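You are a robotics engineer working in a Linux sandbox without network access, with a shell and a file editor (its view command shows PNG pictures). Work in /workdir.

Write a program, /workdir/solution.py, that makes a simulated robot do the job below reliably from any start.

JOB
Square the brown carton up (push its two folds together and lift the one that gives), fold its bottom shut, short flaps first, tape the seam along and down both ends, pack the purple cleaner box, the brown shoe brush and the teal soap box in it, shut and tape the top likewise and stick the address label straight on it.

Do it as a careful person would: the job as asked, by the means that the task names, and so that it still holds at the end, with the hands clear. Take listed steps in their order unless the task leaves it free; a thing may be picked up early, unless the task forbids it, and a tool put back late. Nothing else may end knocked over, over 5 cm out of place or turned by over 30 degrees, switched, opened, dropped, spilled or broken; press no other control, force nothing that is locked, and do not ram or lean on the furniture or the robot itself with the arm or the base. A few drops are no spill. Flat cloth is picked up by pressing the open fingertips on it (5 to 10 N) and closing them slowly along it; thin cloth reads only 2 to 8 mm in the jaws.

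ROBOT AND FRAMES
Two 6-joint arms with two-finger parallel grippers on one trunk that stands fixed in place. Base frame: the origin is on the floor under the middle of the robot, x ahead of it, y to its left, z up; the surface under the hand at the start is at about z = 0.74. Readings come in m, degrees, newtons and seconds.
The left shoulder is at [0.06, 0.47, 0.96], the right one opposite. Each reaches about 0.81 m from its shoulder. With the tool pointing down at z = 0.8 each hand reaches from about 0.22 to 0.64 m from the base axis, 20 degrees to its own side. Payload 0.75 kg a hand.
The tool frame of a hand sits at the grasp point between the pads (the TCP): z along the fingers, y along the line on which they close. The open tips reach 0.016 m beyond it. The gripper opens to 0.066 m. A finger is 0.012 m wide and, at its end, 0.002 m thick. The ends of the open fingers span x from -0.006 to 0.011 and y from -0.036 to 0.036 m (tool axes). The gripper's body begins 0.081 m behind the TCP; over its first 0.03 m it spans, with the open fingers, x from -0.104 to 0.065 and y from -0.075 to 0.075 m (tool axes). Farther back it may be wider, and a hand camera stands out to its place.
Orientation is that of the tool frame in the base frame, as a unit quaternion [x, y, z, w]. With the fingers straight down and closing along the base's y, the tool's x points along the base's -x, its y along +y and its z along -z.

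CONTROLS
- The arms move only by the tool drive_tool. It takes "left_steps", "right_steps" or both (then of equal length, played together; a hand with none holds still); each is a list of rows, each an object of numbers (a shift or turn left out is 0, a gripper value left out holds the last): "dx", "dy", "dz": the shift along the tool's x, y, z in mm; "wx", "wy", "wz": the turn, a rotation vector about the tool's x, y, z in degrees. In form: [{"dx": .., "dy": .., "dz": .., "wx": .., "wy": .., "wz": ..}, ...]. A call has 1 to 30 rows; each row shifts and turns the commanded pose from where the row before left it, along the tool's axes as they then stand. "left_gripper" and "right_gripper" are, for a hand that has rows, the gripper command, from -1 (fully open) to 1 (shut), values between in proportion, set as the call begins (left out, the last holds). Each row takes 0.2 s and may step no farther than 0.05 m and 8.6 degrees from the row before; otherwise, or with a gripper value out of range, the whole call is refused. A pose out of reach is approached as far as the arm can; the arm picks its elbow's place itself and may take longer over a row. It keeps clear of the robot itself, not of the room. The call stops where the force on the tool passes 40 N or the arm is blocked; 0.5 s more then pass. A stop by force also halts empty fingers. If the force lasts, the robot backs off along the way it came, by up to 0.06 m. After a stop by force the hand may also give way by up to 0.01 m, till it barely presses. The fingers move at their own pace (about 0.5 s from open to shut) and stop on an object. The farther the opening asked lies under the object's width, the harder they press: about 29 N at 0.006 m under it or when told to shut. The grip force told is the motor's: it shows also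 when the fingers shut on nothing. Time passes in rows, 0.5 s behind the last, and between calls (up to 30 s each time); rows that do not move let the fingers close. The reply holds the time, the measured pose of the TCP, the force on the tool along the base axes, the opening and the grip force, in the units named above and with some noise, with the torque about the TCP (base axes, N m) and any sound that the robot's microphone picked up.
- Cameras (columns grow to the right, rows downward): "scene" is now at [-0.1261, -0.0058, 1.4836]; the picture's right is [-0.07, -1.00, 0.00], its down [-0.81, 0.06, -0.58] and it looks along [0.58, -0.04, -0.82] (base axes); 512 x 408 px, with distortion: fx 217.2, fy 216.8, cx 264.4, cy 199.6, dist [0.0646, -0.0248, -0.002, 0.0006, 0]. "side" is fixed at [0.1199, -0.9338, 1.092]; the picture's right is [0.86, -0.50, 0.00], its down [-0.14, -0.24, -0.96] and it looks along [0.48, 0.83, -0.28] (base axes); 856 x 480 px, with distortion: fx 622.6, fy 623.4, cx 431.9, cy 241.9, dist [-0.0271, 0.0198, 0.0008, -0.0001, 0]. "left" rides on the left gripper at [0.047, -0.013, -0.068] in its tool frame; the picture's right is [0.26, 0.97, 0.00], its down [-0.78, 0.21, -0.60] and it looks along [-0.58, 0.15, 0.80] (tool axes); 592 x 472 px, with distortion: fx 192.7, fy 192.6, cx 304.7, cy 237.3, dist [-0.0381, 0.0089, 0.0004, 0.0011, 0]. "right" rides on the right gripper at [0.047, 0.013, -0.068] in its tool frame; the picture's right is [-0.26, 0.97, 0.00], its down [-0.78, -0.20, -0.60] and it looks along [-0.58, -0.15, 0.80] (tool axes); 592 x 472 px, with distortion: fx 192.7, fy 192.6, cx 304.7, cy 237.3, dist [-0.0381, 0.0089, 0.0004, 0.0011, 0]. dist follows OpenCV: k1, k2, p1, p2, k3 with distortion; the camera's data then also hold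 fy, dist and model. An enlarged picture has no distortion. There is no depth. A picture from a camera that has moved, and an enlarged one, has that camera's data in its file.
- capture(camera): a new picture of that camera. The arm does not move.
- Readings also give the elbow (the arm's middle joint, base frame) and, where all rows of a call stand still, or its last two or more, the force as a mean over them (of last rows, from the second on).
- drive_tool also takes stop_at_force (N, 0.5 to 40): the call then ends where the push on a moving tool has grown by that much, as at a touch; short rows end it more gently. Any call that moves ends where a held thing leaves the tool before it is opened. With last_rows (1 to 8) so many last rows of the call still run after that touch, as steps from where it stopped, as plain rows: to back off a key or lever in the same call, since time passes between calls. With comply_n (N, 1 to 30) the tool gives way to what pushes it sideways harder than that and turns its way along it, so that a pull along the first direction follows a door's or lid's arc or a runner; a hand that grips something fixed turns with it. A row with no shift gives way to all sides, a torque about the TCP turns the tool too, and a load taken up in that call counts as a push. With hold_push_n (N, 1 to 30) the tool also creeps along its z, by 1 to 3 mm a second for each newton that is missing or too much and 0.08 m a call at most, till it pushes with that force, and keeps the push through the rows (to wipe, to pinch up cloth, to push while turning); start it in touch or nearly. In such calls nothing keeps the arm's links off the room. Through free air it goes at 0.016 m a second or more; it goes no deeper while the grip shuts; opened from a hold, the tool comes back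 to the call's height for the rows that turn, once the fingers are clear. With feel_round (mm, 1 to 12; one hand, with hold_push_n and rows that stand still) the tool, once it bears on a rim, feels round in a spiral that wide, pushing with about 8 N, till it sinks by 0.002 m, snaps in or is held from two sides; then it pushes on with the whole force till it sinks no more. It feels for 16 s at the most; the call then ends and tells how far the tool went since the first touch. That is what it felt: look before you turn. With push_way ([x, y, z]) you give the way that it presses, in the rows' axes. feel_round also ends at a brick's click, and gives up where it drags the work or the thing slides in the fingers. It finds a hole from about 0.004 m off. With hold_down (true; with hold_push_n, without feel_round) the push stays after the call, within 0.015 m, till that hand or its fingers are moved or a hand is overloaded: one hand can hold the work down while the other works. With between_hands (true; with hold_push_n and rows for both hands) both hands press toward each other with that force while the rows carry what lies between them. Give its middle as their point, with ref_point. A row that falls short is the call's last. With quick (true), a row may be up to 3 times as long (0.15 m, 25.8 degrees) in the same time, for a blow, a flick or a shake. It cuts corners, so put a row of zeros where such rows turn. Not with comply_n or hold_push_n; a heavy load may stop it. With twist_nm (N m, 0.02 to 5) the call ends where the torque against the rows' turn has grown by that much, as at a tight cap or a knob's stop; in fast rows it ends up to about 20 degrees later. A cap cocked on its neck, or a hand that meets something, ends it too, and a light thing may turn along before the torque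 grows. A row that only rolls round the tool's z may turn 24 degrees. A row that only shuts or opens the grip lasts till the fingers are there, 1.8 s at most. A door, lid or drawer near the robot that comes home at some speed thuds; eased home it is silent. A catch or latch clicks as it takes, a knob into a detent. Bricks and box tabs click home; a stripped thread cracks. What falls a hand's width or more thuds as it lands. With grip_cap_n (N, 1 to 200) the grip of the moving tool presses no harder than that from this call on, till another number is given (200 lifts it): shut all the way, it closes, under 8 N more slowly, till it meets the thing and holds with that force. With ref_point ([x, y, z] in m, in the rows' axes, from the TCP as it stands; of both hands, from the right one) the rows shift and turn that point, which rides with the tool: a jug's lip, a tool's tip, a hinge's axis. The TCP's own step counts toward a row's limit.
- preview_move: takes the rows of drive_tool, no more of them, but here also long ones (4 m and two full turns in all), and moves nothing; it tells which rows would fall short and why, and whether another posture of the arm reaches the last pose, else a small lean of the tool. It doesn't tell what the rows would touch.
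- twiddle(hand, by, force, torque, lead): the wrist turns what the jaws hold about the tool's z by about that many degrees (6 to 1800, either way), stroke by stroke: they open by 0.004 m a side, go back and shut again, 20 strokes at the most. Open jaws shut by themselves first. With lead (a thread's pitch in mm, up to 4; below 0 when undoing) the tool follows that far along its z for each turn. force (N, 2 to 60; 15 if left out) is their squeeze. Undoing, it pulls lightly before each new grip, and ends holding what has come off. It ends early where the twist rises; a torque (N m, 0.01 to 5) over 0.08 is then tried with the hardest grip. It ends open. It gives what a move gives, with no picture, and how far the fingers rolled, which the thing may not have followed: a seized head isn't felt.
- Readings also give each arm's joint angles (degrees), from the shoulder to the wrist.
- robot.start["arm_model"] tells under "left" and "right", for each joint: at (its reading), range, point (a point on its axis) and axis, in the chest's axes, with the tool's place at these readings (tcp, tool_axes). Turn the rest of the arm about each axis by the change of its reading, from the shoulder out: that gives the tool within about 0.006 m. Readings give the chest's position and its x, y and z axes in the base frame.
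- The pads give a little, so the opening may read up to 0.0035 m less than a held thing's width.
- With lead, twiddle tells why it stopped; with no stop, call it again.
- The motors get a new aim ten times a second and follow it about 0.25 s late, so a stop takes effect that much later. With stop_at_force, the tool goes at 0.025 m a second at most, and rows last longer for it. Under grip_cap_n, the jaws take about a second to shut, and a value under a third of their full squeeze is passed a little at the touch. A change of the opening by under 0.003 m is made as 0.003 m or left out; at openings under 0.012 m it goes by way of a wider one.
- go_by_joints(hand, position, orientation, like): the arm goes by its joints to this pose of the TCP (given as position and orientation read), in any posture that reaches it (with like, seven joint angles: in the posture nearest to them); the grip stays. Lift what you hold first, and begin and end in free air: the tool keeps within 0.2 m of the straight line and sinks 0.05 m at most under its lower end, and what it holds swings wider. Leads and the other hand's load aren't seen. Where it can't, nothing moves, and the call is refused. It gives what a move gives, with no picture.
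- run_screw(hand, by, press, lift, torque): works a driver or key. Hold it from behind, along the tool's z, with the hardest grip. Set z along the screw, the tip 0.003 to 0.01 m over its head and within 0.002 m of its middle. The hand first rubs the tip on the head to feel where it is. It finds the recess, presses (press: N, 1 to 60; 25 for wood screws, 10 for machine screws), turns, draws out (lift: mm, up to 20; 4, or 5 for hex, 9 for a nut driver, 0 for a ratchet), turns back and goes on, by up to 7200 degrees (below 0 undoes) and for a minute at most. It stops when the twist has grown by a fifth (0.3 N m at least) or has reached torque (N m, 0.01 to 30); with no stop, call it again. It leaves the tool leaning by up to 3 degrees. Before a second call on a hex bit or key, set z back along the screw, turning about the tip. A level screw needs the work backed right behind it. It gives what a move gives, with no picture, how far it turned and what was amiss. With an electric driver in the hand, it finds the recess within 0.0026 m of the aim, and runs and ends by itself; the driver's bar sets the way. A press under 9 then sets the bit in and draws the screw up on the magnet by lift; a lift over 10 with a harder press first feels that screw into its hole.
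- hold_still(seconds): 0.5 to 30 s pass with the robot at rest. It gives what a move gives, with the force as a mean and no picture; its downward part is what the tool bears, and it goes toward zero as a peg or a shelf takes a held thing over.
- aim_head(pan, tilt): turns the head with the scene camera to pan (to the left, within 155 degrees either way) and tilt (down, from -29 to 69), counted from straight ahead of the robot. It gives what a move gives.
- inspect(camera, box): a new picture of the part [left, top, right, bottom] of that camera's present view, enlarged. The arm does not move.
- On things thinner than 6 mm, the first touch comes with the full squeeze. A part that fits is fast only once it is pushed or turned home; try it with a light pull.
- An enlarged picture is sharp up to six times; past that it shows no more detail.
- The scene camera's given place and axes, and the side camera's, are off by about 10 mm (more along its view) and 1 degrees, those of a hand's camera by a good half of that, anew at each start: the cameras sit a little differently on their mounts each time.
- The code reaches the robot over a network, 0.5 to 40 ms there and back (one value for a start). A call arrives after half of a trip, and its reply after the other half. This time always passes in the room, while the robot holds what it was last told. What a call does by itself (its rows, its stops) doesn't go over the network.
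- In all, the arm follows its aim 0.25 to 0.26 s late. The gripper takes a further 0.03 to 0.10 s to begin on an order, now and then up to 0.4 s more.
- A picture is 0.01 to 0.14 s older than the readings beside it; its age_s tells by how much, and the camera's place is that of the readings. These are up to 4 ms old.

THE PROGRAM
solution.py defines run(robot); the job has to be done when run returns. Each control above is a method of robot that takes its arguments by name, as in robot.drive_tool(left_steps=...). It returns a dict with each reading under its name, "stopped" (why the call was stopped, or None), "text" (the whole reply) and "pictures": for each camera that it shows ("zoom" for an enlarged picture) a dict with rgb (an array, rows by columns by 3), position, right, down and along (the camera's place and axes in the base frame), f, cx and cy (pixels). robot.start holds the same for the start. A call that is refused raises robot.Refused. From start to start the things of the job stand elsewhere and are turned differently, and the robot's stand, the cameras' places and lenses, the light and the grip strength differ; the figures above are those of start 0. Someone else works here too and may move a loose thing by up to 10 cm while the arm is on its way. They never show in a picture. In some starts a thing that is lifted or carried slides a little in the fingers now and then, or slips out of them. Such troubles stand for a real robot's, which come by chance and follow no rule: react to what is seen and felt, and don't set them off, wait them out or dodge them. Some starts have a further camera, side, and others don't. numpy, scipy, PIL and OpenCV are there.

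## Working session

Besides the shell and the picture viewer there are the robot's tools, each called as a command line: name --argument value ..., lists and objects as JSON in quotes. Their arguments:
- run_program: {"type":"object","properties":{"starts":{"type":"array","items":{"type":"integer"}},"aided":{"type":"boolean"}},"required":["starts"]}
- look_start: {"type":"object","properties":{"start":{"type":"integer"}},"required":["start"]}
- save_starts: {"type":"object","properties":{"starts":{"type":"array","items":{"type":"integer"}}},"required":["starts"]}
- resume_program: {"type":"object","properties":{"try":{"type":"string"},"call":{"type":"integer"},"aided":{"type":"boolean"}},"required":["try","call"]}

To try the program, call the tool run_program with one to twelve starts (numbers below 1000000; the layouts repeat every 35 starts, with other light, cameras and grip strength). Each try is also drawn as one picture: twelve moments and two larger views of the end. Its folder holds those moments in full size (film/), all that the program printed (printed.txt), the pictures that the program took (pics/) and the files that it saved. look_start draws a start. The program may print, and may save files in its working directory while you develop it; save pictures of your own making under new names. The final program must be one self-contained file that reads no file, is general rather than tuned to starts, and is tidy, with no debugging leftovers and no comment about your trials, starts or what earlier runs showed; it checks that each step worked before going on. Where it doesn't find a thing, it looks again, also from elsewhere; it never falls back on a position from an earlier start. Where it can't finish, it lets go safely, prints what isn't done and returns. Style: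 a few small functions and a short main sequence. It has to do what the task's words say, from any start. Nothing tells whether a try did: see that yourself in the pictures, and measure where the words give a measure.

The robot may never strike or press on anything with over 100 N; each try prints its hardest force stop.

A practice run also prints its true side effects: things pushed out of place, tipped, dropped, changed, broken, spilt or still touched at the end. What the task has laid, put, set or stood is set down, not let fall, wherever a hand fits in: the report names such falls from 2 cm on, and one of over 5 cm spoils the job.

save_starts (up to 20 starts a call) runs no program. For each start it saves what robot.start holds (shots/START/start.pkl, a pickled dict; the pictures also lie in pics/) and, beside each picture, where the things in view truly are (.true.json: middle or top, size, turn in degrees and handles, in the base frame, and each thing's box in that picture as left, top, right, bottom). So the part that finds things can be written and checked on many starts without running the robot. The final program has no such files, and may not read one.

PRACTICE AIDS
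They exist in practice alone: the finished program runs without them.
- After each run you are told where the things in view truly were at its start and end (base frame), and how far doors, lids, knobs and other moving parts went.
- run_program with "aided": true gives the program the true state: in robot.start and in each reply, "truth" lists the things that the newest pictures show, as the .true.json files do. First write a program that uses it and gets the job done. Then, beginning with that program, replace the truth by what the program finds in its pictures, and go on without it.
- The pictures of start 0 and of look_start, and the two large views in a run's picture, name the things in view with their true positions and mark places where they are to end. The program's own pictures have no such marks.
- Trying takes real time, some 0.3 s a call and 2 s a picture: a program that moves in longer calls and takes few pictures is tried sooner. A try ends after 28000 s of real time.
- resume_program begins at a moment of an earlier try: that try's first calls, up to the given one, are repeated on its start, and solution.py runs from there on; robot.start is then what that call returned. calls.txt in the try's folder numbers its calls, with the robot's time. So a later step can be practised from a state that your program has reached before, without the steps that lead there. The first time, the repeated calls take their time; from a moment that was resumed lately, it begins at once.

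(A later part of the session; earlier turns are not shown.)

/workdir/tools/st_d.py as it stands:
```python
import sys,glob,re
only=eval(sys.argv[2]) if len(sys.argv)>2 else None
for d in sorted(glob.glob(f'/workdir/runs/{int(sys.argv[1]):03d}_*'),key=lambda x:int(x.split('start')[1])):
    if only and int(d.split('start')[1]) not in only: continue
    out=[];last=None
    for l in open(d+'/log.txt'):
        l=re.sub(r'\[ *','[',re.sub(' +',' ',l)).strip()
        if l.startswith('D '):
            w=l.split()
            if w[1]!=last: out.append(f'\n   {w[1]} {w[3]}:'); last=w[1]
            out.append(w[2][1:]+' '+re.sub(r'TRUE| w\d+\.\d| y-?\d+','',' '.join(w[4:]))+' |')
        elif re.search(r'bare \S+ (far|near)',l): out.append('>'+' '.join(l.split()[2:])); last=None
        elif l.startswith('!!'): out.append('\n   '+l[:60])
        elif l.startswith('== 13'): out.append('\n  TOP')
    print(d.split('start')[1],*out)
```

run_program --starts '[17,20,24,6,31,32,33,34]' --aided true

```text
start 17: the program ran to its end; ended at 974 s after 683 calls; force stops 0; side effects: none; picture: runs/093_start17/film.png
truly, at the start (base frame, m): brown carton middle [0.453, -0.094, 0.742], turned -89.0 degrees; purple cleaner box middle [0.323, 0.135, 0.761], turned -77.0 degrees; brown carton inside top [0.413, -0.094, 0.818], turned -89.0 degrees; brown shoe brush middle [0.459, 0.23, 0.756], turned 70.0 degrees; teal soap box middle [0.457, 0.108, 0.754], turned -114.0 degrees; address label middle [0.544, 0.139, 0.815], turned -87.0 degrees; brown carton back bottom flap middle [0.371, -0.245, 0.751], turned to 0.0 degrees (shut 90.0, open 0.0); brown carton back wall middle [0.455, -0.244, 0.751], turned to 178.0 degrees (shut 90.0, open 0.0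); brown carton front bottom flap middle [0.369, -0.095, 0.742], turned to 0.0 degrees (shut 90.0, open 0.0); brown carton left bottom flap middle [0.372, -0.06, 0.748], turned to 0.0 degrees (shut 90.0, open 0.0); brown carton left wall middle [0.452, -0.059, 0.748], turned to 2.0 degrees (shut 90.0, open 0.0); brown carton back top flap middle [0.539, -0.243, 0.751], turned to 0.0 degrees (shut 90.0, open 0.0); brown carton front top flap middle [0.537, -0.093, 0.742], turned to 0.0 degrees (shut 90.0, open 0.0); brown carton left top flap middle [0.532, -0.058, 0.748], turned to 0.0 degrees (shut 90.0, open 0.0); red tape gun middle [0.487, -0.433, 0.769], turned 13.0 degrees; label feeder middle [0.582, 0.141, 0.777], turned -87.0 degrees
truly, at the end (base frame, m): brown carton middle [0.346, -0.137, 0.787], turned 170.0 degrees; purple cleaner box middle [0.35, -0.108, 0.768], turned -9.0 degrees; brown carton inside top [0.359, -0.061, 0.748], turned 170.0 degrees; brown shoe brush middle [0.312, -0.033, 0.764], turned -12.0 degrees; teal soap box middle [0.42, -0.055, 0.761], turned 169.0 degrees; address label middle [0.35, -0.096, 0.835], turned -98.0 degrees; brown carton front top flap middle [0.353, -0.099, 0.833], turned to 89.9 degrees (shut 90.0, open 0.0); folded teal t-shirt middle [0.428, 0.463, 0.771], turned -89.0 degrees; red tape gun middle [0.494, -0.435, 0.769], turned 13.0 degrees; folded teal t-shirt middle [0.431, 0.467, 0.75], turned -91.0 degrees; brown carton right top flap middle [0.285, -0.048, 0.829], turned to 89.8 degrees (shut 90.0, open 0.0); brown carton back wall middle [0.369, 0.015, 0.787], turned to 91.1 degrees (shut 90.0, open 0.0); brown carton back top flap middle [0.363, -0.023, 0.833], turned to 90.1 degrees (shut 90.0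, open 0.0); brown carton left top flap middle [0.43, -0.074, 0.829], turned to 89.8 degrees (shut 90.0, open 0.0); yellow knob middle [0.313, -0.632, 0.75], turned 90.0 degrees; brown carton front bottom flap middle [0.353, -0.099, 0.742], turned to 90.0 degrees (shut 90.0, open 0.0)
truly, parts that move: brown carton back bottom flap turns from 90 (shut) to 0 (open) degrees: 0 at the start, -1.6 to 90.8 on the way, 90 at the end; brown carton back wall turns from 90 (shut) to 0 (open) degrees: 178 at the start, 45 to 178 on the way, 91.1 at the end; brown carton front bottom flap turns from 90 (shut) to 0 (open) degrees: 0 at the start, -0.9 to 90.6 on the way, 90 at the end; brown carton left bottom flap turns from 90 (shut) to 0 (open) degrees: 0 at the start, -8.6 to 158.6 on the way, 89.7 at the end; brown carton left wall turns from 90 (shut) to 0 (open) degrees: 2 at the start, 2 to 135 on the way, 88.9 at the end; brown carton back top flap turns from 90 (shut) to 0 (open) degrees: 0 at the start, -92.2 to 90.3 on the way, 90.1 at the end; brown carton front top flap turns from 90 (shut) to 0 (open) degrees: 0 at the start, -92.1 to 90.3 on the way, 89.9 at the end; brown carton left top flap turns from 90 (shut) to 0 (open) degrees: 0 at the start, 0 to 120.2 on the way, 89.8 at the end

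start 20: the program ran to its end; ended at 1016 s after 717 calls; force stops 0; side effects: none; picture: runs/093_start20/film.png
truly, at the start (base frame, m): purple cleaner box middle [0.33, -0.074, 0.761], turned 64.0 degrees; brown carton inside top [0.462, -0.174, 0.818], turned -96.0 degrees; brown shoe brush middle [0.341, 0.095, 0.756], turned -93.0 degrees; teal soap box middle [0.453, 0.012, 0.754], turned 104.0 degrees; address label middle [0.554, 0.046, 0.815], turned -73.0 degrees; brown carton left bottom flap middle [0.426, -0.135, 0.748], turned to 0.0 degrees (shut 90.0, open 0.0); brown carton front bottom flap middle [0.418, -0.169, 0.742], turned to 0.0 degrees (shut 90.0, open 0.0); label feeder middle [0.59, 0.057, 0.777], turned -73.0 degrees; brown carton back bottom flap middle [0.402, -0.318, 0.751], turned to 0.0 degrees (shut 90.0, open 0.0); brown carton left wall middle [0.505, -0.144, 0.748], turned to 2.0 degrees (shut 90.0, open 0.0); brown carton back wall middle [0.485, -0.327, 0.751], turned to 178.0 degrees (shut 90.0, open 0.0); brown carton left top flap middle [0.585, -0.152, 0.748], turned to 0.0 degrees (shut 90.0, open 0.0); brown carton front top flap middle [0.585, -0.188, 0.742], turned to 0.0 degrees (shut 90.0, open 0.0); brown carton back top flap middle [0.568, -0.337, 0.751], turned to 0.0 degrees (shut 90.0, open 0.0); folded teal t-shirt middle [0.428, 0.413, 0.771], turned -89.0 degrees; folded teal t-shirt middle [0.431, 0.417, 0.75], turned -91.0 degrees
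truly, at the end (base frame, m): brown carton middle [0.326, -0.131, 0.787], turned 163.0 degrees; purple cleaner box middle [0.333, -0.106, 0.768], turned 162.0 degrees; brown carton inside top [0.348, -0.057, 0.748], turned 163.0 degrees; brown shoe brush middle [0.305, -0.026, 0.764], turned -17.0 degrees; teal soap box middle [0.406, -0.063, 0.761], turned 163.0 degrees; address label middle [0.337, -0.092, 0.835], turned -106.0 degrees; folded teal t-shirt middle [0.428, 0.413, 0.771], turned -89.0 degrees; brown carton front top flap middle [0.337, -0.094, 0.833], turned to 89.9 degrees (shut 90.0, open 0.0); folded teal t-shirt middle [0.431, 0.417, 0.75], turned -91.0 degrees; brown carton left top flap middle [0.417, -0.079, 0.829], turned to 89.8 degrees (shut 90.0, open 0.0); brown carton back top flap middle [0.357, -0.02, 0.833], turned to 90.1 degrees (shut 90.0, open 0.0); brown carton back wall middle [0.368, 0.017, 0.787], turned to 91.1 degrees (shut 90.0, open 0.0); brown carton right top flap middle [0.277, -0.035, 0.829], turned to 89.8 degrees (shut 90.0, open 0.0); red tape gun middle [0.465, -0.551, 0.769], turned 11.0 degrees; brown carton front bottom flap middle [0.337, -0.094, 0.742], turned to 90.0 degrees (shut 90.0, open 0.0); brown carton left wall middle [0.454, -0.09, 0.787], turned to 88.9 degrees (shut 90.0, open 0.0)
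truly, parts that move: brown carton left bottom flap turns from 90 (shut) to 0 (open) degrees: 0 at the start, -5.9 to 158.8 on the way, 89.7 at the end; brown carton front bottom flap turns from 90 (shut) to 0 (open) degrees: 0 at the start, -1.2 to 90.6 on the way, 90 at the end; brown carton back bottom flap turns from 90 (shut) to 0 (open) degrees: 0 at the start, -1.5 to 91 on the way, 90 at the end; brown carton left wall turns from 90 (shut) to 0 (open) degrees: 2 at the start, 2 to 135 on the way, 88.9 at the end; brown carton back wall turns from 90 (shut) to 0 (open) degrees: 178 at the start, 45 to 178 on the way, 91.1 at the end; brown carton left top flap turns from 90 (shut) to 0 (open) degrees: 0 at the start, 0 to 120.5 on the way, 89.8 at the end; brown carton front top flap turns from 90 (shut) to 0 (open) degrees: 0 at the start, -87.9 to 90.3 on the way, 89.9 at the end; brown carton back top flap turns from 90 (shut) to 0 (open) degrees: 0 at the start, -85.6 to 90.3 on the way, 90.1 at the end
park: the jaws did not close on the thing
pack: stopped in row 6 (left hand): the held thing left the tool; the commanded pose is no

start 24: the program ran to its end; ended at 653 s after 504 calls; force stops 0; side effects: none; picture: runs/093_start24/film.png
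truly, at the start (base frame, m): purple cleaner box middle [0.358, 0.135, 0.761], turned -88.0 degrees; brown carton inside top [0.448, -0.095, 0.818], turned -90.0 degrees; brown shoe brush middle [0.417, 0.094, 0.756], turned 91.0 degrees; teal soap box middle [0.495, 0.154, 0.754], turned 94.0 degrees; address label middle [0.586, 0.13, 0.815], turned -90.0 degrees; brown carton front bottom flap middle [0.404, -0.095, 0.742], turned to 0.0 degrees (shut 90.0, open 0.0); brown carton left bottom flap middle [0.408, -0.06, 0.748], turned to 0.0 degrees (shut 90.0, open 0.0); brown carton back bottom flap middle [0.404, -0.245, 0.751], turned to 0.0 degrees (shut 90.0, open 0.0); brown carton left wall middle [0.488, -0.06, 0.748], turned to 2.0 degrees (shut 90.0, open 0.0); brown carton back wall middle [0.488, -0.245, 0.751], turned to 178.0 degrees (shut 90.0, open 0.0); label feeder middle [0.624, 0.13, 0.777], turned -90.0 degrees; brown carton left top flap middle [0.568, -0.06, 0.748], turned to 0.0 degrees (shut 90.0, open 0.0); brown carton front top flap middle [0.572, -0.095, 0.742], turned to 0.0 degrees (shut 90.0, open 0.0); brown carton back top flap middle [0.572, -0.245, 0.751], turned to 0.0 degrees (shut 90.0, open 0.0); folded teal t-shirt middle [0.478, 0.463, 0.771], turned -89.0 degrees; folded teal t-shirt middle [0.481, 0.467, 0.75], turned -91.0 degrees
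truly, at the end (base frame, m): brown carton middle [0.383, -0.176, 0.861], turned -14.0 degrees; purple cleaner box middle [0.399, 0.277, 0.761], turned 179.0 degrees; brown carton inside top [0.401, -0.101, 0.901], turned -14.0 degrees; brown shoe brush middle [0.558, 0.264, 0.756], turned 180.0 degrees; teal soap box middle [0.343, 0.616, 0.754], turned 89.0 degrees; address label middle [0.586, 0.13, 0.815], turned -90.0 degrees; brown carton front bottom flap middle [0.392, -0.138, 0.907], turned to 90.1 degrees (shut 90.0, open 0.0); red tape gun middle [0.414, -0.381, 0.769], turned -59.0 degrees; brown carton left bottom flap middle [0.33, -0.084, 0.899], turned to 96.5 degrees (shut 90.0, open 0.0); brown carton left wall middle [0.293, -0.075, 0.861], turned to 89.0 degrees (shut 90.0, open 0.0); brown carton front top flap middle [0.383, -0.176, 0.778], turned to 0.1 degrees (shut 90.0, open 0.0); brown carton right bottom flap middle [0.474, -0.118, 0.896], turned to 100.3 degrees (shut 90.0, open 0.0); brown carton back bottom flap middle [0.412, -0.064, 0.907], turned to 90.8 degrees (shut 90.0, open 0.0); folded teal t-shirt middle [0.478, 0.463, 0.771], turned -89.0 degrees; brown carton right wall middle [0.511, -0.127, 0.861], turned to 89.0 degrees (shut 90.0, open 0.0); brown carton back wall middle [0.421, -0.027, 0.861], turned to 91.0 degrees (shut 90.0, open 0.0)
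truly, parts that move: brown carton front bottom flap turns from 90 (shut) to 0 (open) degrees: 0 at the start, -1.3 to 90.6 on the way, 90.1 at the end; brown carton left bottom flap turns from 90 (shut) to 0 (open) degrees: 0 at the start, -10.5 to 158.7 on the way, 96.5 at the end; brown carton back bottom flap turns from 90 (shut) to 0 (open) degrees: 0 at the start, -1.4 to 90.9 on the way, 90.8 at the end; brown carton left wall turns from 90 (shut) to 0 (open) degrees: 2 at the start, 2 to 135 on the way, 89 at the end; brown carton back wall turns from 90 (shut) to 0 (open) degrees: 178 at the start, 45 to 178 on the way, 91 at the end; brown carton left top flap turns from 90 (shut) to 0 (open) degrees: 0 at the start, 0 to 0 on the way, -0 at the end; brown carton front top flap turns from 90 (shut) to 0 (open) degrees: 0 at the start, -4.4 to 2.4 on the way, 0.1 at the end; brown carton back top flap turns from 90 (shut) to 0 (open) degrees: 0 at the start, -1 to 8 on the way, 1 at the end
seal_bottom: the tape gun has slipped out
seal_bottom: the tape gun is not to be seen
seal_bottom: the tape gun is not to be seen
seal_bottom: the tape gun is not to be seen
Not done: shut and tape the bottom; turn it over; open the top; pack the cleaner box; pack

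start 6: the program ran to its end; ended at 850 s after 602 calls; force stops 77, the hardest at 40 N; side effects: none; picture: runs/093_start6/film.png
truly, at the start (base frame, m): brown carton middle [0.504, -0.121, 0.742], turned -90.0 degrees; purple cleaner box middle [0.422, 0.077, 0.761], turned 90.0 degrees; brown carton inside top [0.464, -0.121, 0.818], turned -90.0 degrees; brown shoe brush middle [0.489, 0.113, 0.756], turned -91.0 degrees; teal soap box middle [0.555, 0.101, 0.754], turned -94.0 degrees; address label middle [0.619, 0.082, 0.815], turned -90.0 degrees; brown carton back bottom flap middle [0.419, -0.271, 0.751], turned to 0.0 degrees (shut 90.0, open 0.0); brown carton front bottom flap middle [0.42, -0.121, 0.742], turned to 0.0 degrees (shut 90.0, open 0.0); brown carton left bottom flap middle [0.424, -0.086, 0.748], turned to 0.0 degrees (shut 90.0, open 0.0); brown carton right bottom flap middle [0.423, -0.306, 0.744], turned to -0.0 degrees (shut 90.0, open 0.0); brown carton back wall middle [0.503, -0.271, 0.751], turned to 178.0 degrees (shut 90.0, open 0.0); brown carton left wall middle [0.504, -0.086, 0.748], turned to 2.0 degrees (shut 90.0, open 0.0); brown carton right wall middle [0.503, -0.306, 0.744], turned to 2.0 degrees (shut 90.0, open 0.0); brown carton back top flap middle [0.587, -0.272, 0.751], turned to 0.0 degrees (shut 90.0, open 0.0); brown carton front top flap middle [0.588, -0.122, 0.742], turned to 0.0 degrees (shut 90.0, open 0.0); brown carton left top flap middle [0.584, -0.087, 0.748], turned to 0.0 degrees (shut 90.0, open 0.0)
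truly, at the end (base frame, m): brown carton middle [0.413, -0.089, 0.861], turned -27.0 degrees; purple cleaner box middle [0.45, 0.591, 0.761], turned -179.0 degrees; brown carton inside top [0.448, -0.02, 0.901], turned -27.0 degrees; brown shoe brush middle [0.428, 0.261, 0.756], turned 0.0 degrees; teal soap box middle [0.39, 0.68, 0.754], turned -91.0 degrees; address label middle [0.619, 0.082, 0.815], turned -90.0 degrees; brown carton left wall middle [0.35, 0.03, 0.861], turned to 89.0 degrees (shut 90.0, open 0.0); brown carton left bottom flap middle [0.383, 0.013, 0.899], turned to 95.9 degrees (shut 90.0, open 0.0); brown carton back bottom flap middle [0.468, 0.013, 0.906], turned to 90.7 degrees (shut 90.0, open 0.0); brown carton back wall middle [0.485, 0.047, 0.861], turned to 91.0 degrees (shut 90.0, open 0.0); brown carton front bottom flap middle [0.431, -0.054, 0.908], turned to 88.8 degrees (shut 90.0, open 0.0); brown carton left top flap middle [0.351, 0.03, 0.781], turned to 1.4 degrees (shut 90.0, open 0.0); folded teal t-shirt middle [0.528, 0.413, 0.771], turned -89.0 degrees; brown carton front top flap middle [0.413, -0.089, 0.778], turned to -0.7 degrees (shut 90.0, open 0.0); folded teal t-shirt middle [0.531, 0.417, 0.75], turned -91.0 degrees; brown carton back top flap middle [0.483, 0.042, 0.777], turned to 8.1 degrees (shut 90.0, open 0.0)
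truly, parts that move: brown carton back bottom flap turns from 90 (shut) to 0 (open) degrees: 0 at the start, -1.2 to 90.9 on the way, 90.7 at the end; brown carton front bottom flap turns from 90 (shut) to 0 (open) degrees: 0 at the start, -1 to 90.7 on the way, 88.8 at the end; brown carton left bottom flap turns from 90 (shut) to 0 (open) degrees: 0 at the start, -7.7 to 159 on the way, 95.9 at the end; brown carton right bottom flap turns from 90 (shut) to 0 (open) degrees: -0 at the start, -9.7 to 159.3 on the way, 97.8 at the end; brown carton back wall turns from 90 (shut) to 0 (open) degrees: 178 at the start, 45 to 178 on the way, 91 at the end; brown carton left wall turns from 90 (shut) to 0 (open) degrees: 2 at the start, 2 to 135 on the way, 89 at the end; brown carton right wall turns from 90 (shut) to 0 (open) degrees: 2 at the start, 2 to 135 on the way, 89 at the end; brown carton back top flap turns from 90 (shut) to 0 (open) degrees: 0 at the start, -1.1 to 18.8 on the way, 8.1 at the end
stand_up: a pose is out of reach
seal_bottom: stopped in row 5 (right hand): the force on the tool passed its limit at 40 N
seal_bottom: stopped in row 4 (right hand): the force on the tool passed its limit at 40 N
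seal_bottom: the left arm does not reach
seal_bottom: the left arm does not reach
Not done: shut and tape the bottom; turn it over; open the top; pack the cleaner box; pack

start 31: the program ran to its end; ended at 668 s after 505 calls; force stops 5, the hardest at 40 N; side effects: none; picture: runs/093_start31/film.png
truly, at the start (base frame, m): brown carton middle [0.493, -0.229, 0.742], turned -102.0 degrees; purple cleaner box middle [0.343, 0.053, 0.761], turned -85.0 degrees; brown carton inside top [0.455, -0.221, 0.818], turned -102.0 degrees; brown shoe brush middle [0.459, 0.078, 0.756], turned 149.0 degrees; teal soap box middle [0.442, -0.045, 0.754], turned -79.0 degrees; address label middle [0.6, 0.039, 0.815], turned -107.0 degrees; brown carton back bottom flap middle [0.38, -0.358, 0.751], turned to 0.0 degrees (shut 90.0, open 0.0); brown carton front bottom flap middle [0.411, -0.212, 0.742], turned to 0.0 degrees (shut 90.0, open 0.0); brown carton left bottom flap middle [0.423, -0.178, 0.748], turned to 0.0 degrees (shut 90.0, open 0.0); brown carton right bottom flap middle [0.376, -0.393, 0.744], turned to -0.0 degrees (shut 90.0, open 0.0); brown carton back wall middle [0.462, -0.376, 0.751], turned to 178.0 degrees (shut 90.0, open 0.0); brown carton left wall middle [0.501, -0.195, 0.748], turned to 2.0 degrees (shut 90.0, open 0.0); folded teal t-shirt middle [0.478, 0.363, 0.771], turned -89.0 degrees; label feeder middle [0.636, 0.028, 0.777], turned -107.0 degrees; folded teal t-shirt middle [0.481, 0.367, 0.75], turned -91.0 degrees; brown carton back top flap middle [0.543, -0.394, 0.751], turned to 0.0 degrees (shut 90.0, open 0.0)
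truly, at the end (base frame, m): brown carton middle [0.365, -0.157, 0.861], turned -20.0 degrees; purple cleaner box middle [0.418, 0.543, 0.761], turned 0.0 degrees; brown carton inside top [0.39, -0.085, 0.901], turned -20.0 degrees; brown shoe brush middle [0.576, 0.541, 0.756], turned 180.0 degrees; teal soap box middle [0.394, 0.635, 0.754], turned 2.0 degrees; address label middle [0.6, 0.039, 0.815], turned -107.0 degrees; brown carton front bottom flap middle [0.377, -0.121, 0.907], turned to 89.7 degrees (shut 90.0, open 0.0); brown carton left bottom flap middle [0.321, -0.061, 0.899], turned to 97.0 degrees (shut 90.0, open 0.0); brown carton right bottom flap middle [0.461, -0.11, 0.897], turned to 99.0 degrees (shut 90.0, open 0.0); folded teal t-shirt middle [0.478, 0.363, 0.771], turned -89.0 degrees; brown carton front top flap middle [0.365, -0.157, 0.778], turned to 0.2 degrees (shut 90.0, open 0.0); folded teal t-shirt middle [0.481, 0.367, 0.75], turned -91.0 degrees; brown carton back bottom flap middle [0.405, -0.049, 0.907], turned to 90.8 degrees (shut 90.0, open 0.0); brown carton left wall middle [0.286, -0.047, 0.861], turned to 89.4 degrees (shut 90.0, open 0.0); brown carton right wall middle [0.496, -0.123, 0.861], turned to 89.4 degrees (shut 90.0, open 0.0); brown carton back wall middle [0.418, -0.013, 0.861], turned to 90.6 degrees (shut 90.0, open 0.0)
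truly, parts that move: brown carton back bottom flap turns from 90 (shut) to 0 (open) degrees: 0 at the start, -1.1 to 90.9 on the way, 90.8 at the end; brown carton front bottom flap turns from 90 (shut) to 0 (open) degrees: 0 at the start, -0.5 to 90.8 on the way, 89.7 at the end; brown carton left bottom flap turns from 90 (shut) to 0 (open) degrees: 0 at the start, -9.4 to 158.8 on the way, 97 at the end; brown carton right bottom flap turns from 90 (shut) to 0 (open) degrees: -0 at the start, -13.1 to 158.6 on the way, 99 at the end; brown carton back wall turns from 90 (shut) to 0 (open) degrees: 178 at the start, 45 to 178 on the way, 90.6 at the end; brown carton left wall turns from 90 (shut) to 0 (open) degrees: 2 at the start, 2 to 135 on the way, 89.4 at the end; brown carton back top flap turns from 90 (shut) to 0 (open) degrees: 0 at the start, -0.7 to 14.5 on the way, 1.7 at the end; brown carton left top flap turns from 90 (shut) to 0 (open) degrees: 0 at the start, 0 to 0 on the way, -0 at the end
stand_up: a pose is out of reach
seal_bottom: no tape on the far end
seal_bottom: stopped in row 30 (right hand): the force on the tool passed its limit at 40 
While letting go: stopped in row 4 (right hand): the force on the tool passed its limit at
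While letting go: stopped in row 4 (right hand): the force on the tool passed its limit at
While letting go: stopped in row 4 (right hand): the force on the tool passed its limit at
While letting go: stopped in row 4 (right hand): the force on the tool passed its limit at
seal_bottom: the tape gun is not to be seen
seal_bottom: the tape gun is not to be seen
Not done: shut and tape the bottom; turn it over; open the top; pack the cleaner box; pack

start 32: the program ran to its end; ended at 1100 s after 763 calls; force stops 4, the hardest at 40 N; side effects: none; picture: runs/093_start32/film.png
truly, at the start (base frame, m): brown carton middle [0.473, -0.228, 0.742], turned -80.0 degrees; purple cleaner box middle [0.36, 0.003, 0.761], turned -83.0 degrees; brown carton inside top [0.434, -0.235, 0.818], turned -80.0 degrees; brown shoe brush middle [0.497, 0.109, 0.756], turned 62.0 degrees; teal soap box middle [0.479, -0.026, 0.754], turned 96.0 degrees; address label middle [0.608, 0.058, 0.815], turned -103.0 degrees; brown carton left bottom flap middle [0.388, -0.207, 0.748], turned to 0.0 degrees (shut 90.0, open 0.0); brown carton front bottom flap middle [0.39, -0.243, 0.742], turned to 0.0 degrees (shut 90.0, open 0.0); brown carton left wall middle [0.467, -0.194, 0.748], turned to 2.0 degrees (shut 90.0, open 0.0); brown carton back bottom flap middle [0.415, -0.39, 0.751], turned to 0.0 degrees (shut 90.0, open 0.0); brown carton back wall middle [0.498, -0.376, 0.751], turned to 178.0 degrees (shut 90.0, open 0.0); brown carton left top flap middle [0.546, -0.18, 0.748], turned to 0.0 degrees (shut 90.0, open 0.0); brown carton right bottom flap middle [0.425, -0.424, 0.744], turned to -0.0 degrees (shut 90.0, open 0.0); brown carton front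 top flap middle [0.555, -0.214, 0.742], turned to 0.0 degrees (shut 90.0, open 0.0); brown carton right wall middle [0.504, -0.411, 0.744], turned to 2.0 degrees (shut 90.0, open 0.0); brown carton back top flap middle [0.581, -0.362, 0.751], turned to 0.0 degrees (shut 90.0, open 0.0)
truly, at the end (base frame, m): brown carton middle [0.379, -0.109, 0.787], turned 164.0 degrees; purple cleaner box middle [0.383, -0.078, 0.768], turned -14.0 degrees; brown carton inside top [0.4, -0.035, 0.748], turned 164.0 degrees; brown shoe brush middle [0.356, -0.005, 0.764], turned 165.0 degrees; teal soap box middle [0.464, -0.037, 0.761], turned 161.0 degrees; address label middle [0.608, 0.058, 0.815], turned -103.0 degrees; folded teal t-shirt middle [0.478, 0.363, 0.771], turned -89.0 degrees; brown carton right top flap middle [0.328, -0.014, 0.829], turned to 89.8 degrees (shut 90.0, open 0.0); folded teal t-shirt middle [0.481, 0.367, 0.75], turned -91.0 degrees; brown carton back top flap middle [0.408, 0.003, 0.833], turned to 90.2 degrees (shut 90.0, open 0.0); brown carton back wall middle [0.419, 0.039, 0.788], turned to 91.1 degrees (shut 90.0, open 0.0); brown carton front top flap middle [0.39, -0.072, 0.833], turned to 89.4 degrees (shut 90.0, open 0.0); brown carton right wall middle [0.291, -0.004, 0.787], turned to 88.9 degrees (shut 90.0, open 0.0); brown carton right bottom flap middle [0.328, -0.014, 0.746], turned to 89.7 degrees (shut 90.0, open 0.0); brown carton left top flap middle [0.47, -0.056, 0.829], turned to 89.8 degrees (shut 90.0, open 0.0); brown carton back bottom flap middle [0.408, 0.003, 0.742], turned to 89.9 degrees (shut 90.0, open 0.0)
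truly, parts that move: brown carton left bottom flap turns from 90 (shut) to 0 (open) degrees: 0 at the start, -7.8 to 158.6 on the way, 89.7 at the end; brown carton front bottom flap turns from 90 (shut) to 0 (open) degrees: 0 at the start, -1.4 to 90.7 on the way, 89.9 at the end; brown carton left wall turns from 90 (shut) to 0 (open) degrees: 2 at the start, 2 to 135 on the way, 88.9 at the end; brown carton back bottom flap turns from 90 (shut) to 0 (open) degrees: 0 at the start, -1.4 to 90.9 on the way, 89.9 at the end; brown carton back wall turns from 90 (shut) to 0 (open) degrees: 178 at the start, 45 to 178 on the way, 91.1 at the end; brown carton left top flap turns from 90 (shut) to 0 (open) degrees: 0 at the start, 0 to 120.5 on the way, 89.8 at the end; brown carton right bottom flap turns from 90 (shut) to 0 (open) degrees: -0 at the start, -11.9 to 158.7 on the way, 89.7 at the end; brown carton front top flap turns from 90 (shut) to 0 (open) degrees: 0 at the start, -89.4 to 90.3 on the way, 89.4 at the end
seal_top: no tape on the far end
seal_top: stopped in row 7 (right hand): the force on the tool passed its limit at 40 N (t
While letting go: stopped in row 4 (right hand): the force on the tool passed its limit at
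While letting go: stopped in row 4 (right hand): the force on the tool passed its limit at
seal_top: no tape on the far end
seal_top: no tape on the far end
Not done: shut and tape the top; take the label; stick it on; press it down

start 33: the program ran to its end; ended at 740 s after 575 calls; force stops 0; side effects: pk gun is still touched; picture: runs/093_start33/film.png
truly, at the start (base frame, m): brown carton middle [0.447, -0.13, 0.742], turned -105.0 degrees; purple cleaner box middle [0.278, 0.151, 0.761], turned 89.0 degrees; brown carton inside top [0.409, -0.119, 0.818], turned -105.0 degrees; brown shoe brush middle [0.383, 0.138, 0.756], turned -79.0 degrees; teal soap box middle [0.453, 0.07, 0.754], turned -95.0 degrees; address label middle [0.536, 0.08, 0.815], turned -90.0 degrees; label feeder middle [0.574, 0.08, 0.777], turned -90.0 degrees; folded teal t-shirt middle [0.428, 0.413, 0.771], turned -89.0 degrees; brown carton front bottom flap middle [0.366, -0.108, 0.742], turned to 0.0 degrees (shut 90.0, open 0.0); brown carton left bottom flap middle [0.379, -0.075, 0.748], turned to 0.0 degrees (shut 90.0, open 0.0); brown carton back bottom flap middle [0.328, -0.253, 0.751], turned to 0.0 degrees (shut 90.0, open 0.0); folded teal t-shirt middle [0.431, 0.417, 0.75], turned -91.0 degrees; brown carton left wall middle [0.456, -0.096, 0.748], turned to 2.0 degrees (shut 90.0, open 0.0); brown carton back wall middle [0.409, -0.274, 0.751], turned to 178.0 degrees (shut 90.0, open 0.0); brown carton right bottom flap middle [0.323, -0.288, 0.744], turned to -0.0 degrees (shut 90.0, open 0.0); brown carton left top flap middle [0.534, -0.116, 0.748], turned to 0.0 degrees (shut 90.0, open 0.0)
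truly, at the end (base frame, m): brown carton middle [0.361, -0.059, 0.861], turned -4.0 degrees; purple cleaner box middle [0.408, 0.591, 0.761], turned -180.0 degrees; brown carton inside top [0.367, 0.017, 0.901], turned -4.0 degrees; brown shoe brush middle [0.407, 0.264, 0.756], turned 1.0 degrees; teal soap box middle [0.562, 0.59, 0.754], turned -91.0 degrees; address label middle [0.536, 0.08, 0.815], turned -90.0 degrees; brown carton back wall middle [0.376, 0.094, 0.861], turned to 91.6 degrees (shut 90.0, open 0.0); brown carton back bottom flap middle [0.373, 0.056, 0.907], turned to 90.5 degrees (shut 90.0, open 0.0); brown carton left bottom flap middle [0.295, 0.021, 0.9], turned to 95.4 degrees (shut 90.0, open 0.0); brown carton left wall middle [0.257, 0.025, 0.861], turned to 88.4 degrees (shut 90.0, open 0.0); folded teal t-shirt middle [0.428, 0.413, 0.771], turned -89.0 degrees; red tape gun middle [0.214, 0.002, 0.899], turned -178.0 degrees; brown carton back top flap middle [0.376, 0.093, 0.778], turned to 1.4 degrees (shut 90.0, open 0.0); brown carton front bottom flap middle [0.364, -0.021, 0.907], turned to 89.5 degrees (shut 90.0, open 0.0); brown carton right bottom flap middle [0.442, 0.013, 0.9], turned to 95.6 degrees (shut 90.0, open 0.0); folded teal t-shirt middle [0.431, 0.417, 0.75], turned -91.0 degrees
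truly, parts that move: brown carton front bottom flap turns from 90 (shut) to 0 (open) degrees: 0 at the start, -1.7 to 90.5 on the way, 89.5 at the end; brown carton left bottom flap turns from 90 (shut) to 0 (open) degrees: 0 at the start, -7.3 to 158.7 on the way, 95.4 at the end; brown carton back bottom flap turns from 90 (shut) to 0 (open) degrees: 0 at the start, -1.5 to 90.5 on the way, 90.5 at the end; brown carton left wall turns from 90 (shut) to 0 (open) degrees: 2 at the start, 2 to 135 on the way, 88.4 at the end; brown carton back wall turns from 90 (shut) to 0 (open) degrees: 178 at the start, 45 to 178 on the way, 91.6 at the end; brown carton right bottom flap turns from 90 (shut) to 0 (open) degrees: -0 at the start, -7.8 to 158.5 on the way, 95.6 at the end; brown carton left top flap turns from 90 (shut) to 0 (open) degrees: 0 at the start, 0 to 0 on the way, -0 at the end; brown carton front top flap turns from 90 (shut) to 0 (open) degrees: 0 at the start, -4.6 to 1.4 on the way, -1.6 at the end
seal_bottom: the tape gun has slipped out
seal_bottom: the tape gun is not to be seen
seal_bottom: the tape gun is not to be seen
seal_bottom: the tape gun is not to be seen
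Not done: shut and tape the bottom; turn it over; open the top; pack the cleaner box; pack

start 34: the program ran to its end; ended at 828 s after 572 calls; force stops 0; side effects: none; picture: runs/093_start34/film.png
truly, at the start (base frame, m): brown carton middle [0.395, -0.144, 0.742], turned -84.0 degrees; purple cleaner box middle [0.298, 0.086, 0.761], turned -78.0 degrees; brown carton inside top [0.356, -0.149, 0.818], turned -84.0 degrees; brown shoe brush middle [0.404, 0.103, 0.756], turned -91.0 degrees; teal soap box middle [0.474, 0.051, 0.754], turned -91.0 degrees; address label middle [0.563, -0.019, 0.815], turned -88.0 degrees; brown carton front bottom flap middle [0.312, -0.154, 0.742], turned to 0.0 degrees (shut 90.0, open 0.0); brown carton left wall middle [0.391, -0.11, 0.748], turned to 2.0 degrees (shut 90.0, open 0.0); brown carton left bottom flap middle [0.312, -0.118, 0.748], turned to 0.0 degrees (shut 90.0, open 0.0); brown carton back wall middle [0.412, -0.293, 0.751], turned to 178.0 degrees (shut 90.0, open 0.0); brown carton back bottom flap middle [0.328, -0.303, 0.751], turned to 0.0 degrees (shut 90.0, open 0.0); brown carton front top flap middle [0.478, -0.135, 0.742], turned to 0.0 degrees (shut 90.0, open 0.0); brown carton left top flap middle [0.47, -0.101, 0.748], turned to 0.0 degrees (shut 90.0, open 0.0); brown carton back top flap middle [0.495, -0.284, 0.751], turned to 0.0 degrees (shut 90.0, open 0.0); label feeder middle [0.601, -0.018, 0.777], turned -88.0 degrees; red tape gun middle [0.434, -0.521, 0.769], turned 18.0 degrees
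truly, at the end (base frame, m): brown carton middle [0.314, -0.155, 0.787], turned 156.0 degrees; purple cleaner box middle [0.331, -0.131, 0.768], turned -24.0 degrees; brown carton inside top [0.345, -0.085, 0.748], turned 156.0 degrees; brown shoe brush middle [0.31, -0.048, 0.764], turned -26.0 degrees; teal soap box middle [0.401, -0.09, 0.761], turned 158.0 degrees; address label middle [0.331, -0.122, 0.835], turned -113.0 degrees; brown carton front top flap middle [0.329, -0.12, 0.833], turned to 90.0 degrees (shut 90.0, open 0.0); folded teal t-shirt middle [0.428, 0.413, 0.771], turned -89.0 degrees; folded teal t-shirt middle [0.431, 0.417, 0.75], turned -91.0 degrees; brown carton left top flap middle [0.411, -0.114, 0.829], turned to 89.7 degrees (shut 90.0, open 0.0); red tape gun middle [0.434, -0.52, 0.769], turned 19.0 degrees; brown carton right top flap middle [0.277, -0.054, 0.829], turned to 89.7 degrees (shut 90.0, open 0.0); brown carton left wall middle [0.446, -0.129, 0.787], turned to 88.9 degrees (shut 90.0, open 0.0); brown carton back top flap middle [0.358, -0.048, 0.833], turned to 90.0 degrees (shut 90.0, open 0.0); brown carton front bottom flap middle [0.329, -0.12, 0.742], turned to 90.0 degrees (shut 90.0, open 0.0); brown carton back wall middle [0.374, -0.013, 0.787], turned to 91.1 degrees (shut 90.0, open 0.0)
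truly, parts that move: brown carton front bottom flap turns from 90 (shut) to 0 (open) degrees: 0 at the start, -0.6 to 90.6 on the way, 90 at the end; brown carton left wall turns from 90 (shut) to 0 (open) degrees: 2 at the start, 2 to 135 on the way, 88.9 at the end; brown carton left bottom flap turns from 90 (shut) to 0 (open) degrees: 0 at the start, -8.9 to 158.9 on the way, 89.7 at the end; brown carton back wall turns from 90 (shut) to 0 (open) degrees: 178 at the start, 45 to 178 on the way, 91.1 at the end; brown carton back bottom flap turns from 90 (shut) to 0 (open) degrees: 0 at the start, -0.9 to 90.6 on the way, 90 at the end; brown carton front top flap turns from 90 (shut) to 0 (open) degrees: 0 at the start, -87.4 to 90.3 on the way, 90 at the end; brown carton left top flap turns from 90 (shut) to 0 (open) degrees: 0 at the start, 0 to 117.7 on the way, 89.7 at the end; brown carton back top flap turns from 90 (shut) to 0 (open) degrees: 0 at the start, -82.7 to 90.3 on the way, 90 at the end
```

```bash
cd /workdir/tools; python st_d.py 93
```

```text
6 
   !! stand_up: a pose is out of reach 
   far sag43: -50 d62 [127 -13 -46] l14 tw3.7 | -32 d62 [126 -12 -26] l16 tw3.7 | -16 d62 [128 -8 -17] l19 tw3.6 | -9 d38 [125 -7 -19] l16 tw1.8 R | -23 d62 [124 -23 -127] l6 tw0.1 | -57 d62 [125 -7 -69] l12 tw3.8 | -2 d38 [126 -5 -14] l17 tw2.5 R | 
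   near sag33: -16 d25 [-125 1 -21] l61 tw3.8 R | -32 d30 [-126 -3 -37] l59 tw4.3 | -50 d30 [-125 -2 -54] l59 tw3.8 | -9 d30 [-127 -5 -16] l58 tw4.3 R | -23 d30 [-126 -7 -30] l58 tw4.2 R | >near ##. 
   far sag43: -50 d62 [126 -11 -133] l9 tw0.1 | -32 d62 [126 -12 -141] l8 tw0.1 | -16 d62 [128 -18 -149] l10 tw0.1 | -9 d62 [128 -37 -154] l11 tw0.2 | -23 d62 [126 -7 -131] l9 tw0.1 | -57 d62 [127 0 -126] l9 tw0.2 | -2 d62 [130 -17 -154] l11 tw0.1 | 
   !! seal_bottom: stopped in row 5 (right hand): the force on  
   near sag48: -16 d15 [-126 -2 -17] l65 tw1.6 R | -32 d15 [-125 -1 -32] l65 tw1.4 R | -50 d15 [-126 -4 -42] l65 tw1.6 R | 
   !! seal_bottom: stopped in row 4 (right hand): the force on  
   !! seal_bottom: the left arm does not reach 
   !! seal_bottom: the left arm does not reach 
   !! Not done: shut and tape the bottom; turn it over; open th
17 
   far sag47: -50 d47 [126 6 -47] l-1 tw3.2 R | -32 d28 [126 4 -37] l-1 tw2.1 R | -16 d47 [127 3 -18] l-1 tw3.6 R | 
   near sag37: -16 d20 [-126 -1 -20] l60 tw2.2 R | -32 d25 [-126 -8 -36] l58 tw2.8 R | -50 d30 [-130 -16 -55] l56 tw2.6 | -9 d30 [-129 -22 -14] l55 tw2.6 R | >near ##. 
   near sag45: -16 d20 [-127 -7 -21] l62 tw2.3 R | -32 d25 [-129 -15 -39] l59 tw2.6 R | -50 d30 [-130 -19 -55] l57 tw2.5 | -9 d30 [-131 -27 -16] l57 tw2.3 R | >near ##. 
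   near sag45: -16 d10 [-127 -7 -10] l68 tw2.1 R | -32 d10 [-128 -13 -26] l67 tw1.7 R | -50 d20 [-131 -24 -43] l63 tw2.4 R | >near ### >far ### 
  TOP 
   far sag43: -50 d38 [124 12 -49] l-1 tw2.0 R | -32 d38 [127 16 -35] l-0 tw2.2 R | -16 d38 [125 16 -18] l-1 tw2.5 R | 
   near sag42: -16 d20 [-127 -3 -14] l63 tw1.9 R | -32 d20 [-129 -22 -30] l62 tw2.3 R | -50 d20 [-131 -23 -43] l62 tw2.2 R | >near ### >far ###
20 
   !! park: the jaws did not close on the thing 
   far sag48: -50 d47 [125 -5 -47] l-1 tw2.6 R | -32 d47 [126 -12 -33] l-0 tw2.4 R | -16 d47 [126 -7 -20] l-1 tw2.5 R | 
   near sag42: -16 d30 [-129 -9 -20] l57 tw2.4 R | -32 d30 [-129 -12 -37] l57 tw1.9 | -50 d30 [-129 -12 -56] l56 tw1.9 | -9 d30 [-130 -15 -17] l55 tw1.7 | -23 d30 [-132 -18 -31] l55 tw1.5 | -57 d30 [-132 -18 -64] l55 tw1.5 | -2 d30 [-132 -21 -10] l55 tw1.6 | >near #.. 
   near sag45: -16 d20 [-128 -10 -13] l63 tw2.3 R | -32 d25 [-130 -22 -32] l60 tw2.6 R | -50 d30 [-131 -26 -53] l57 tw2.8 | -9 d30 [-132 -29 -14] l56 tw2.6 R | >near ##. 
   near sag45: -16 d10 [-128 -13 -16] l66 tw3.0 R | -32 d10 [-128 -16 -33] l66 tw1.8 R | -50 d20 [-129 -18 -49] l62 tw2.7 R | >near ### >far ### 
   !! pack: stopped in row 6 (left hand): the held thing left t 
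  TOP 
   far sag44: -50 d38 [126 1 -50] l-1 tw2.5 R | -32 d28 [127 3 -45] l-0 tw1.5 R | -16 d38 [124 18 -30] l-1 tw2.9 R | 
   near sag44: -16 d0 [-126 -8 -5] l73 tw2.0 R | -32 d10 [-128 -12 -23] l70 tw2.5 R | -50 d25 [-132 -24 -46] l62 tw2.6 R | >near ### >far ###
24 
   far sag46: -50 d38 [126 7 -46] l5 tw2.7 R | -32 d38 [126 9 -28] l7 tw2.3 R | -16 d38 [126 12 -14] l9 tw2.6 R | 
   near sag39: -16 d10 [-127 -7 -18] l65 tw2.3 R | -32 d15 [-130 -30 -39] l61 tw2.0 R | -50 d30 [-133 -33 -55] l54 tw2.6 | -9 d30 [-134 -39 -15] l54 tw2.4 | -23 d30 [-133 -39 -29] l54 tw2.2 | -57 d30 [-134 -40 -63] l54 tw2.0 | -2 d30 [-134 -50 -6] l53 tw2.2 | >near ##. 
   near sag43: -16 d10 [-128 -23 -9] l68 tw1.9 R | -32 d10 [-128 -23 -25] l68 tw1.6 R | -50 d20 [-130 -25 -42] l63 tw2.2 R | >near ### >near ### 
   !! seal_bottom: the tape gun has slipped out 
   !! seal_bottom: the tape gun is not to be seen 
   !! seal_bottom: the tape gun is not to be seen 
   !! seal_bottom: the tape gun is not to be seen 
   !! Not done: shut and tape the bottom; turn it over; open th
31 
   !! stand_up: a pose is out of reach 
   far sag9: -50 d62 [125 4 -48] l1 tw4.8 | -32 d62 [125 16 -35] l0 tw4.6 | -16 d62 [125 26 -22] l0 tw5.7 | -9 d62 [127 29 -18] l1 tw5.8 | -23 d62 [127 31 -35] l0 tw5.6 | -57 d62 [126 30 -69] l0 tw5.5 | -2 d62 [126 33 -17] l0 tw5.5 | 
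   near sag29: -16 d10 [-127 8 -18] l66 tw2.3 R | -32 d10 [-125 -4 -32] l67 tw2.0 R | -50 d20 [-126 -10 -40] l66 tw3.3 R | >near ### 
   far sag26: -50 d62 [126 12 -51] l-0 tw3.8 | -32 d55 [126 12 -34] l-0 tw3.1 R | -16 d55 [124 13 -16] l-1 tw3.1 R | -9 d55 [125 16 -10] l-1 tw3.2 R | >near ### >far ##. 
   !! seal_bottom: no tape on the far end 
   !! seal_bottom: stopped in row 30 (right hand): the force on 
   !! While letting go: stopped in row 4 (right hand): the forc 
   !! While letting go: stopped in row 4 (right hand): the forc 
   !! While letting go: stopped in row 4 (right hand): the forc 
   !! While letting go: stopped in row 4 (right hand): the forc 
   !! seal_bottom: the tape gun is not to be seen 
   !! seal_bottom: the tape gun is not to be seen 
   !! Not done: shut and tape the bottom; turn it over; open th
32 
   far sag16: -50 d28 [125 -4 -45] l-2 tw3.4 R | -32 d28 [124 6 -28] l-3 tw3.2 R | -16 d28 [125 7 -14] l-3 tw3.4 R | 
   near sag20: -16 d15 [-127 -2 -16] l66 tw1.6 R | -32 d20 [-125 -5 -30] l65 tw1.7 R | -50 d20 [-126 -5 -48] l64 tw2.0 R | >near ### >far ### 
  TOP 
   far sag24: -50 d28 [127 11 -47] l-3 tw4.0 RR | -32 d28 [125 13 -31] l-3 tw3.7 R | 
   near sag41: -16 d15 [-126 12 -7] l70 tw1.8 R | -32 d15 [-126 9 -23] l70 tw1.5 R | -50 d30 [-128 -3 -29] l69 tw3.1 | -9 d30 [-108 -19 23] l71 tw0.6 | -23 d20 [-121 -18 5] l72 tw0.8 R | >near ### >near ### >far .## 
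   !! seal_top: no tape on the far end 
   far sag28: -50 d28 [125 10 -46] l-4 tw4.2 RR | -32 d28 [126 12 -30] l-3 tw4.5 R | 
   !! seal_top: stopped in row 7 (right hand): the force on the 
   !! While letting go: stopped in row 4 (right hand): the forc 
   !! While letting go: stopped in row 4 (right hand): the forc >far .## 
   !! seal_top: no tape on the far end 
   far sag6: -50 d28 [125 5 -49] l-3 tw3.2 R | -32 d28 [124 13 -33] l-2 tw3.1 R | -16 d62 [124 19 -17] l1 tw4.1 | -9 d62 [125 27 -13] l1 tw4.2 | -23 d62 [127 30 -30] l1 tw4.7 | -57 d62 [128 32 -66] l1 tw4.5 | -2 d62 [124 35 -16] l0 tw4.6 | >near ### >far .## 
   !! seal_top: no tape on the far end 
   !! Not done: shut and tape the top; take the label; stick it
33 
   far sag44: -50 d62 [127 -6 -53] l2 tw3.8 | -32 d38 [125 4 -39] l-1 tw2.6 R | -16 d62 [126 -3 -25] l2 tw3.9 | -9 d38 [126 1 -21] l-1 tw2.6 R | -23 d38 [125 0 -33] l-1 tw2.5 R | 
   near sag43: -16 d30 [-132 -38 -13] l60 tw2.8 | -32 d30 [-131 -41 -23] l61 tw2.8 | -50 d30 [-133 -43 -34] l61 tw2.6 | -9 d30 [-114 -44 19] l65 tw0.5 | -23 d30 [-133 -47 -6] l61 tw2.1 | -57 d30 [-134 -48 -34] l62 tw2.3 | -2 d30 [-121 -49 26] l63 tw0.6 | >near ... 
   near sag30: -16 d10 [-128 -35 -8] l70 tw1.7 R | -32 d30 [-130 -34 -19] l64 tw2.6 | -50 d30 [-129 -35 -26] l66 tw2.7 | -9 d30 [-107 -36 31] l70 tw0.4 | -23 d30 [-109 -35 21] l71 tw0.5 | -57 d30 [-131 -39 -25] l67 tw2.3 | -2 d30 [-113 -42 40] l69 tw0.4 | >near #.. 
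   near sag25: -16 d10 [-126 -14 -8] l71 tw1.7 R | -32 d30 [-127 -12 -19] l66 tw3.4 | -50 d15 [-127 -15 -25] l71 tw2.0 R | -9 d30 [-103 -10 27] l72 tw0.5 | -23 d15 [-127 -14 -7] l71 tw1.9 R | 
   !! seal_bottom: the tape gun has slipped out 
   !! seal_bottom: the tape gun is not to be seen 
   !! seal_bottom: the tape gun is not to be seen 
   !! seal_bottom: the tape gun is not to be seen 
   !! Not done: shut and tape the bottom; turn it over; open th
34 
   far sag42: -50 d28 [125 -1 -46] l-1 tw2.7 R | -32 d28 [126 -1 -32] l-1 tw2.4 R | -16 d28 [126 2 -15] l-1 tw2.9 R | 
   near sag45: -16 d10 [-126 -2 -12] l65 tw2.0 R | -32 d10 [-126 -3 -27] l66 tw1.3 R | -50 d25 [-126 -2 -43] l61 tw2.2 R | >near ### >far ### 
  TOP 
   far sag45: -50 d28 [125 0 -44] l-2 tw2.9 R | -32 d28 [125 3 -32] l-1 tw2.1 R | -16 d28 [125 8 -15] l-2 tw2.4 R | 
   near sag43: -16 d10 [-126 -2 -11] l66 tw1.8 R | -32 d10 [-126 -7 -25] l67 tw1.6 R | -50 d25 [-127 -16 -42] l60 tw2.5 R | >near ### >far ###
```

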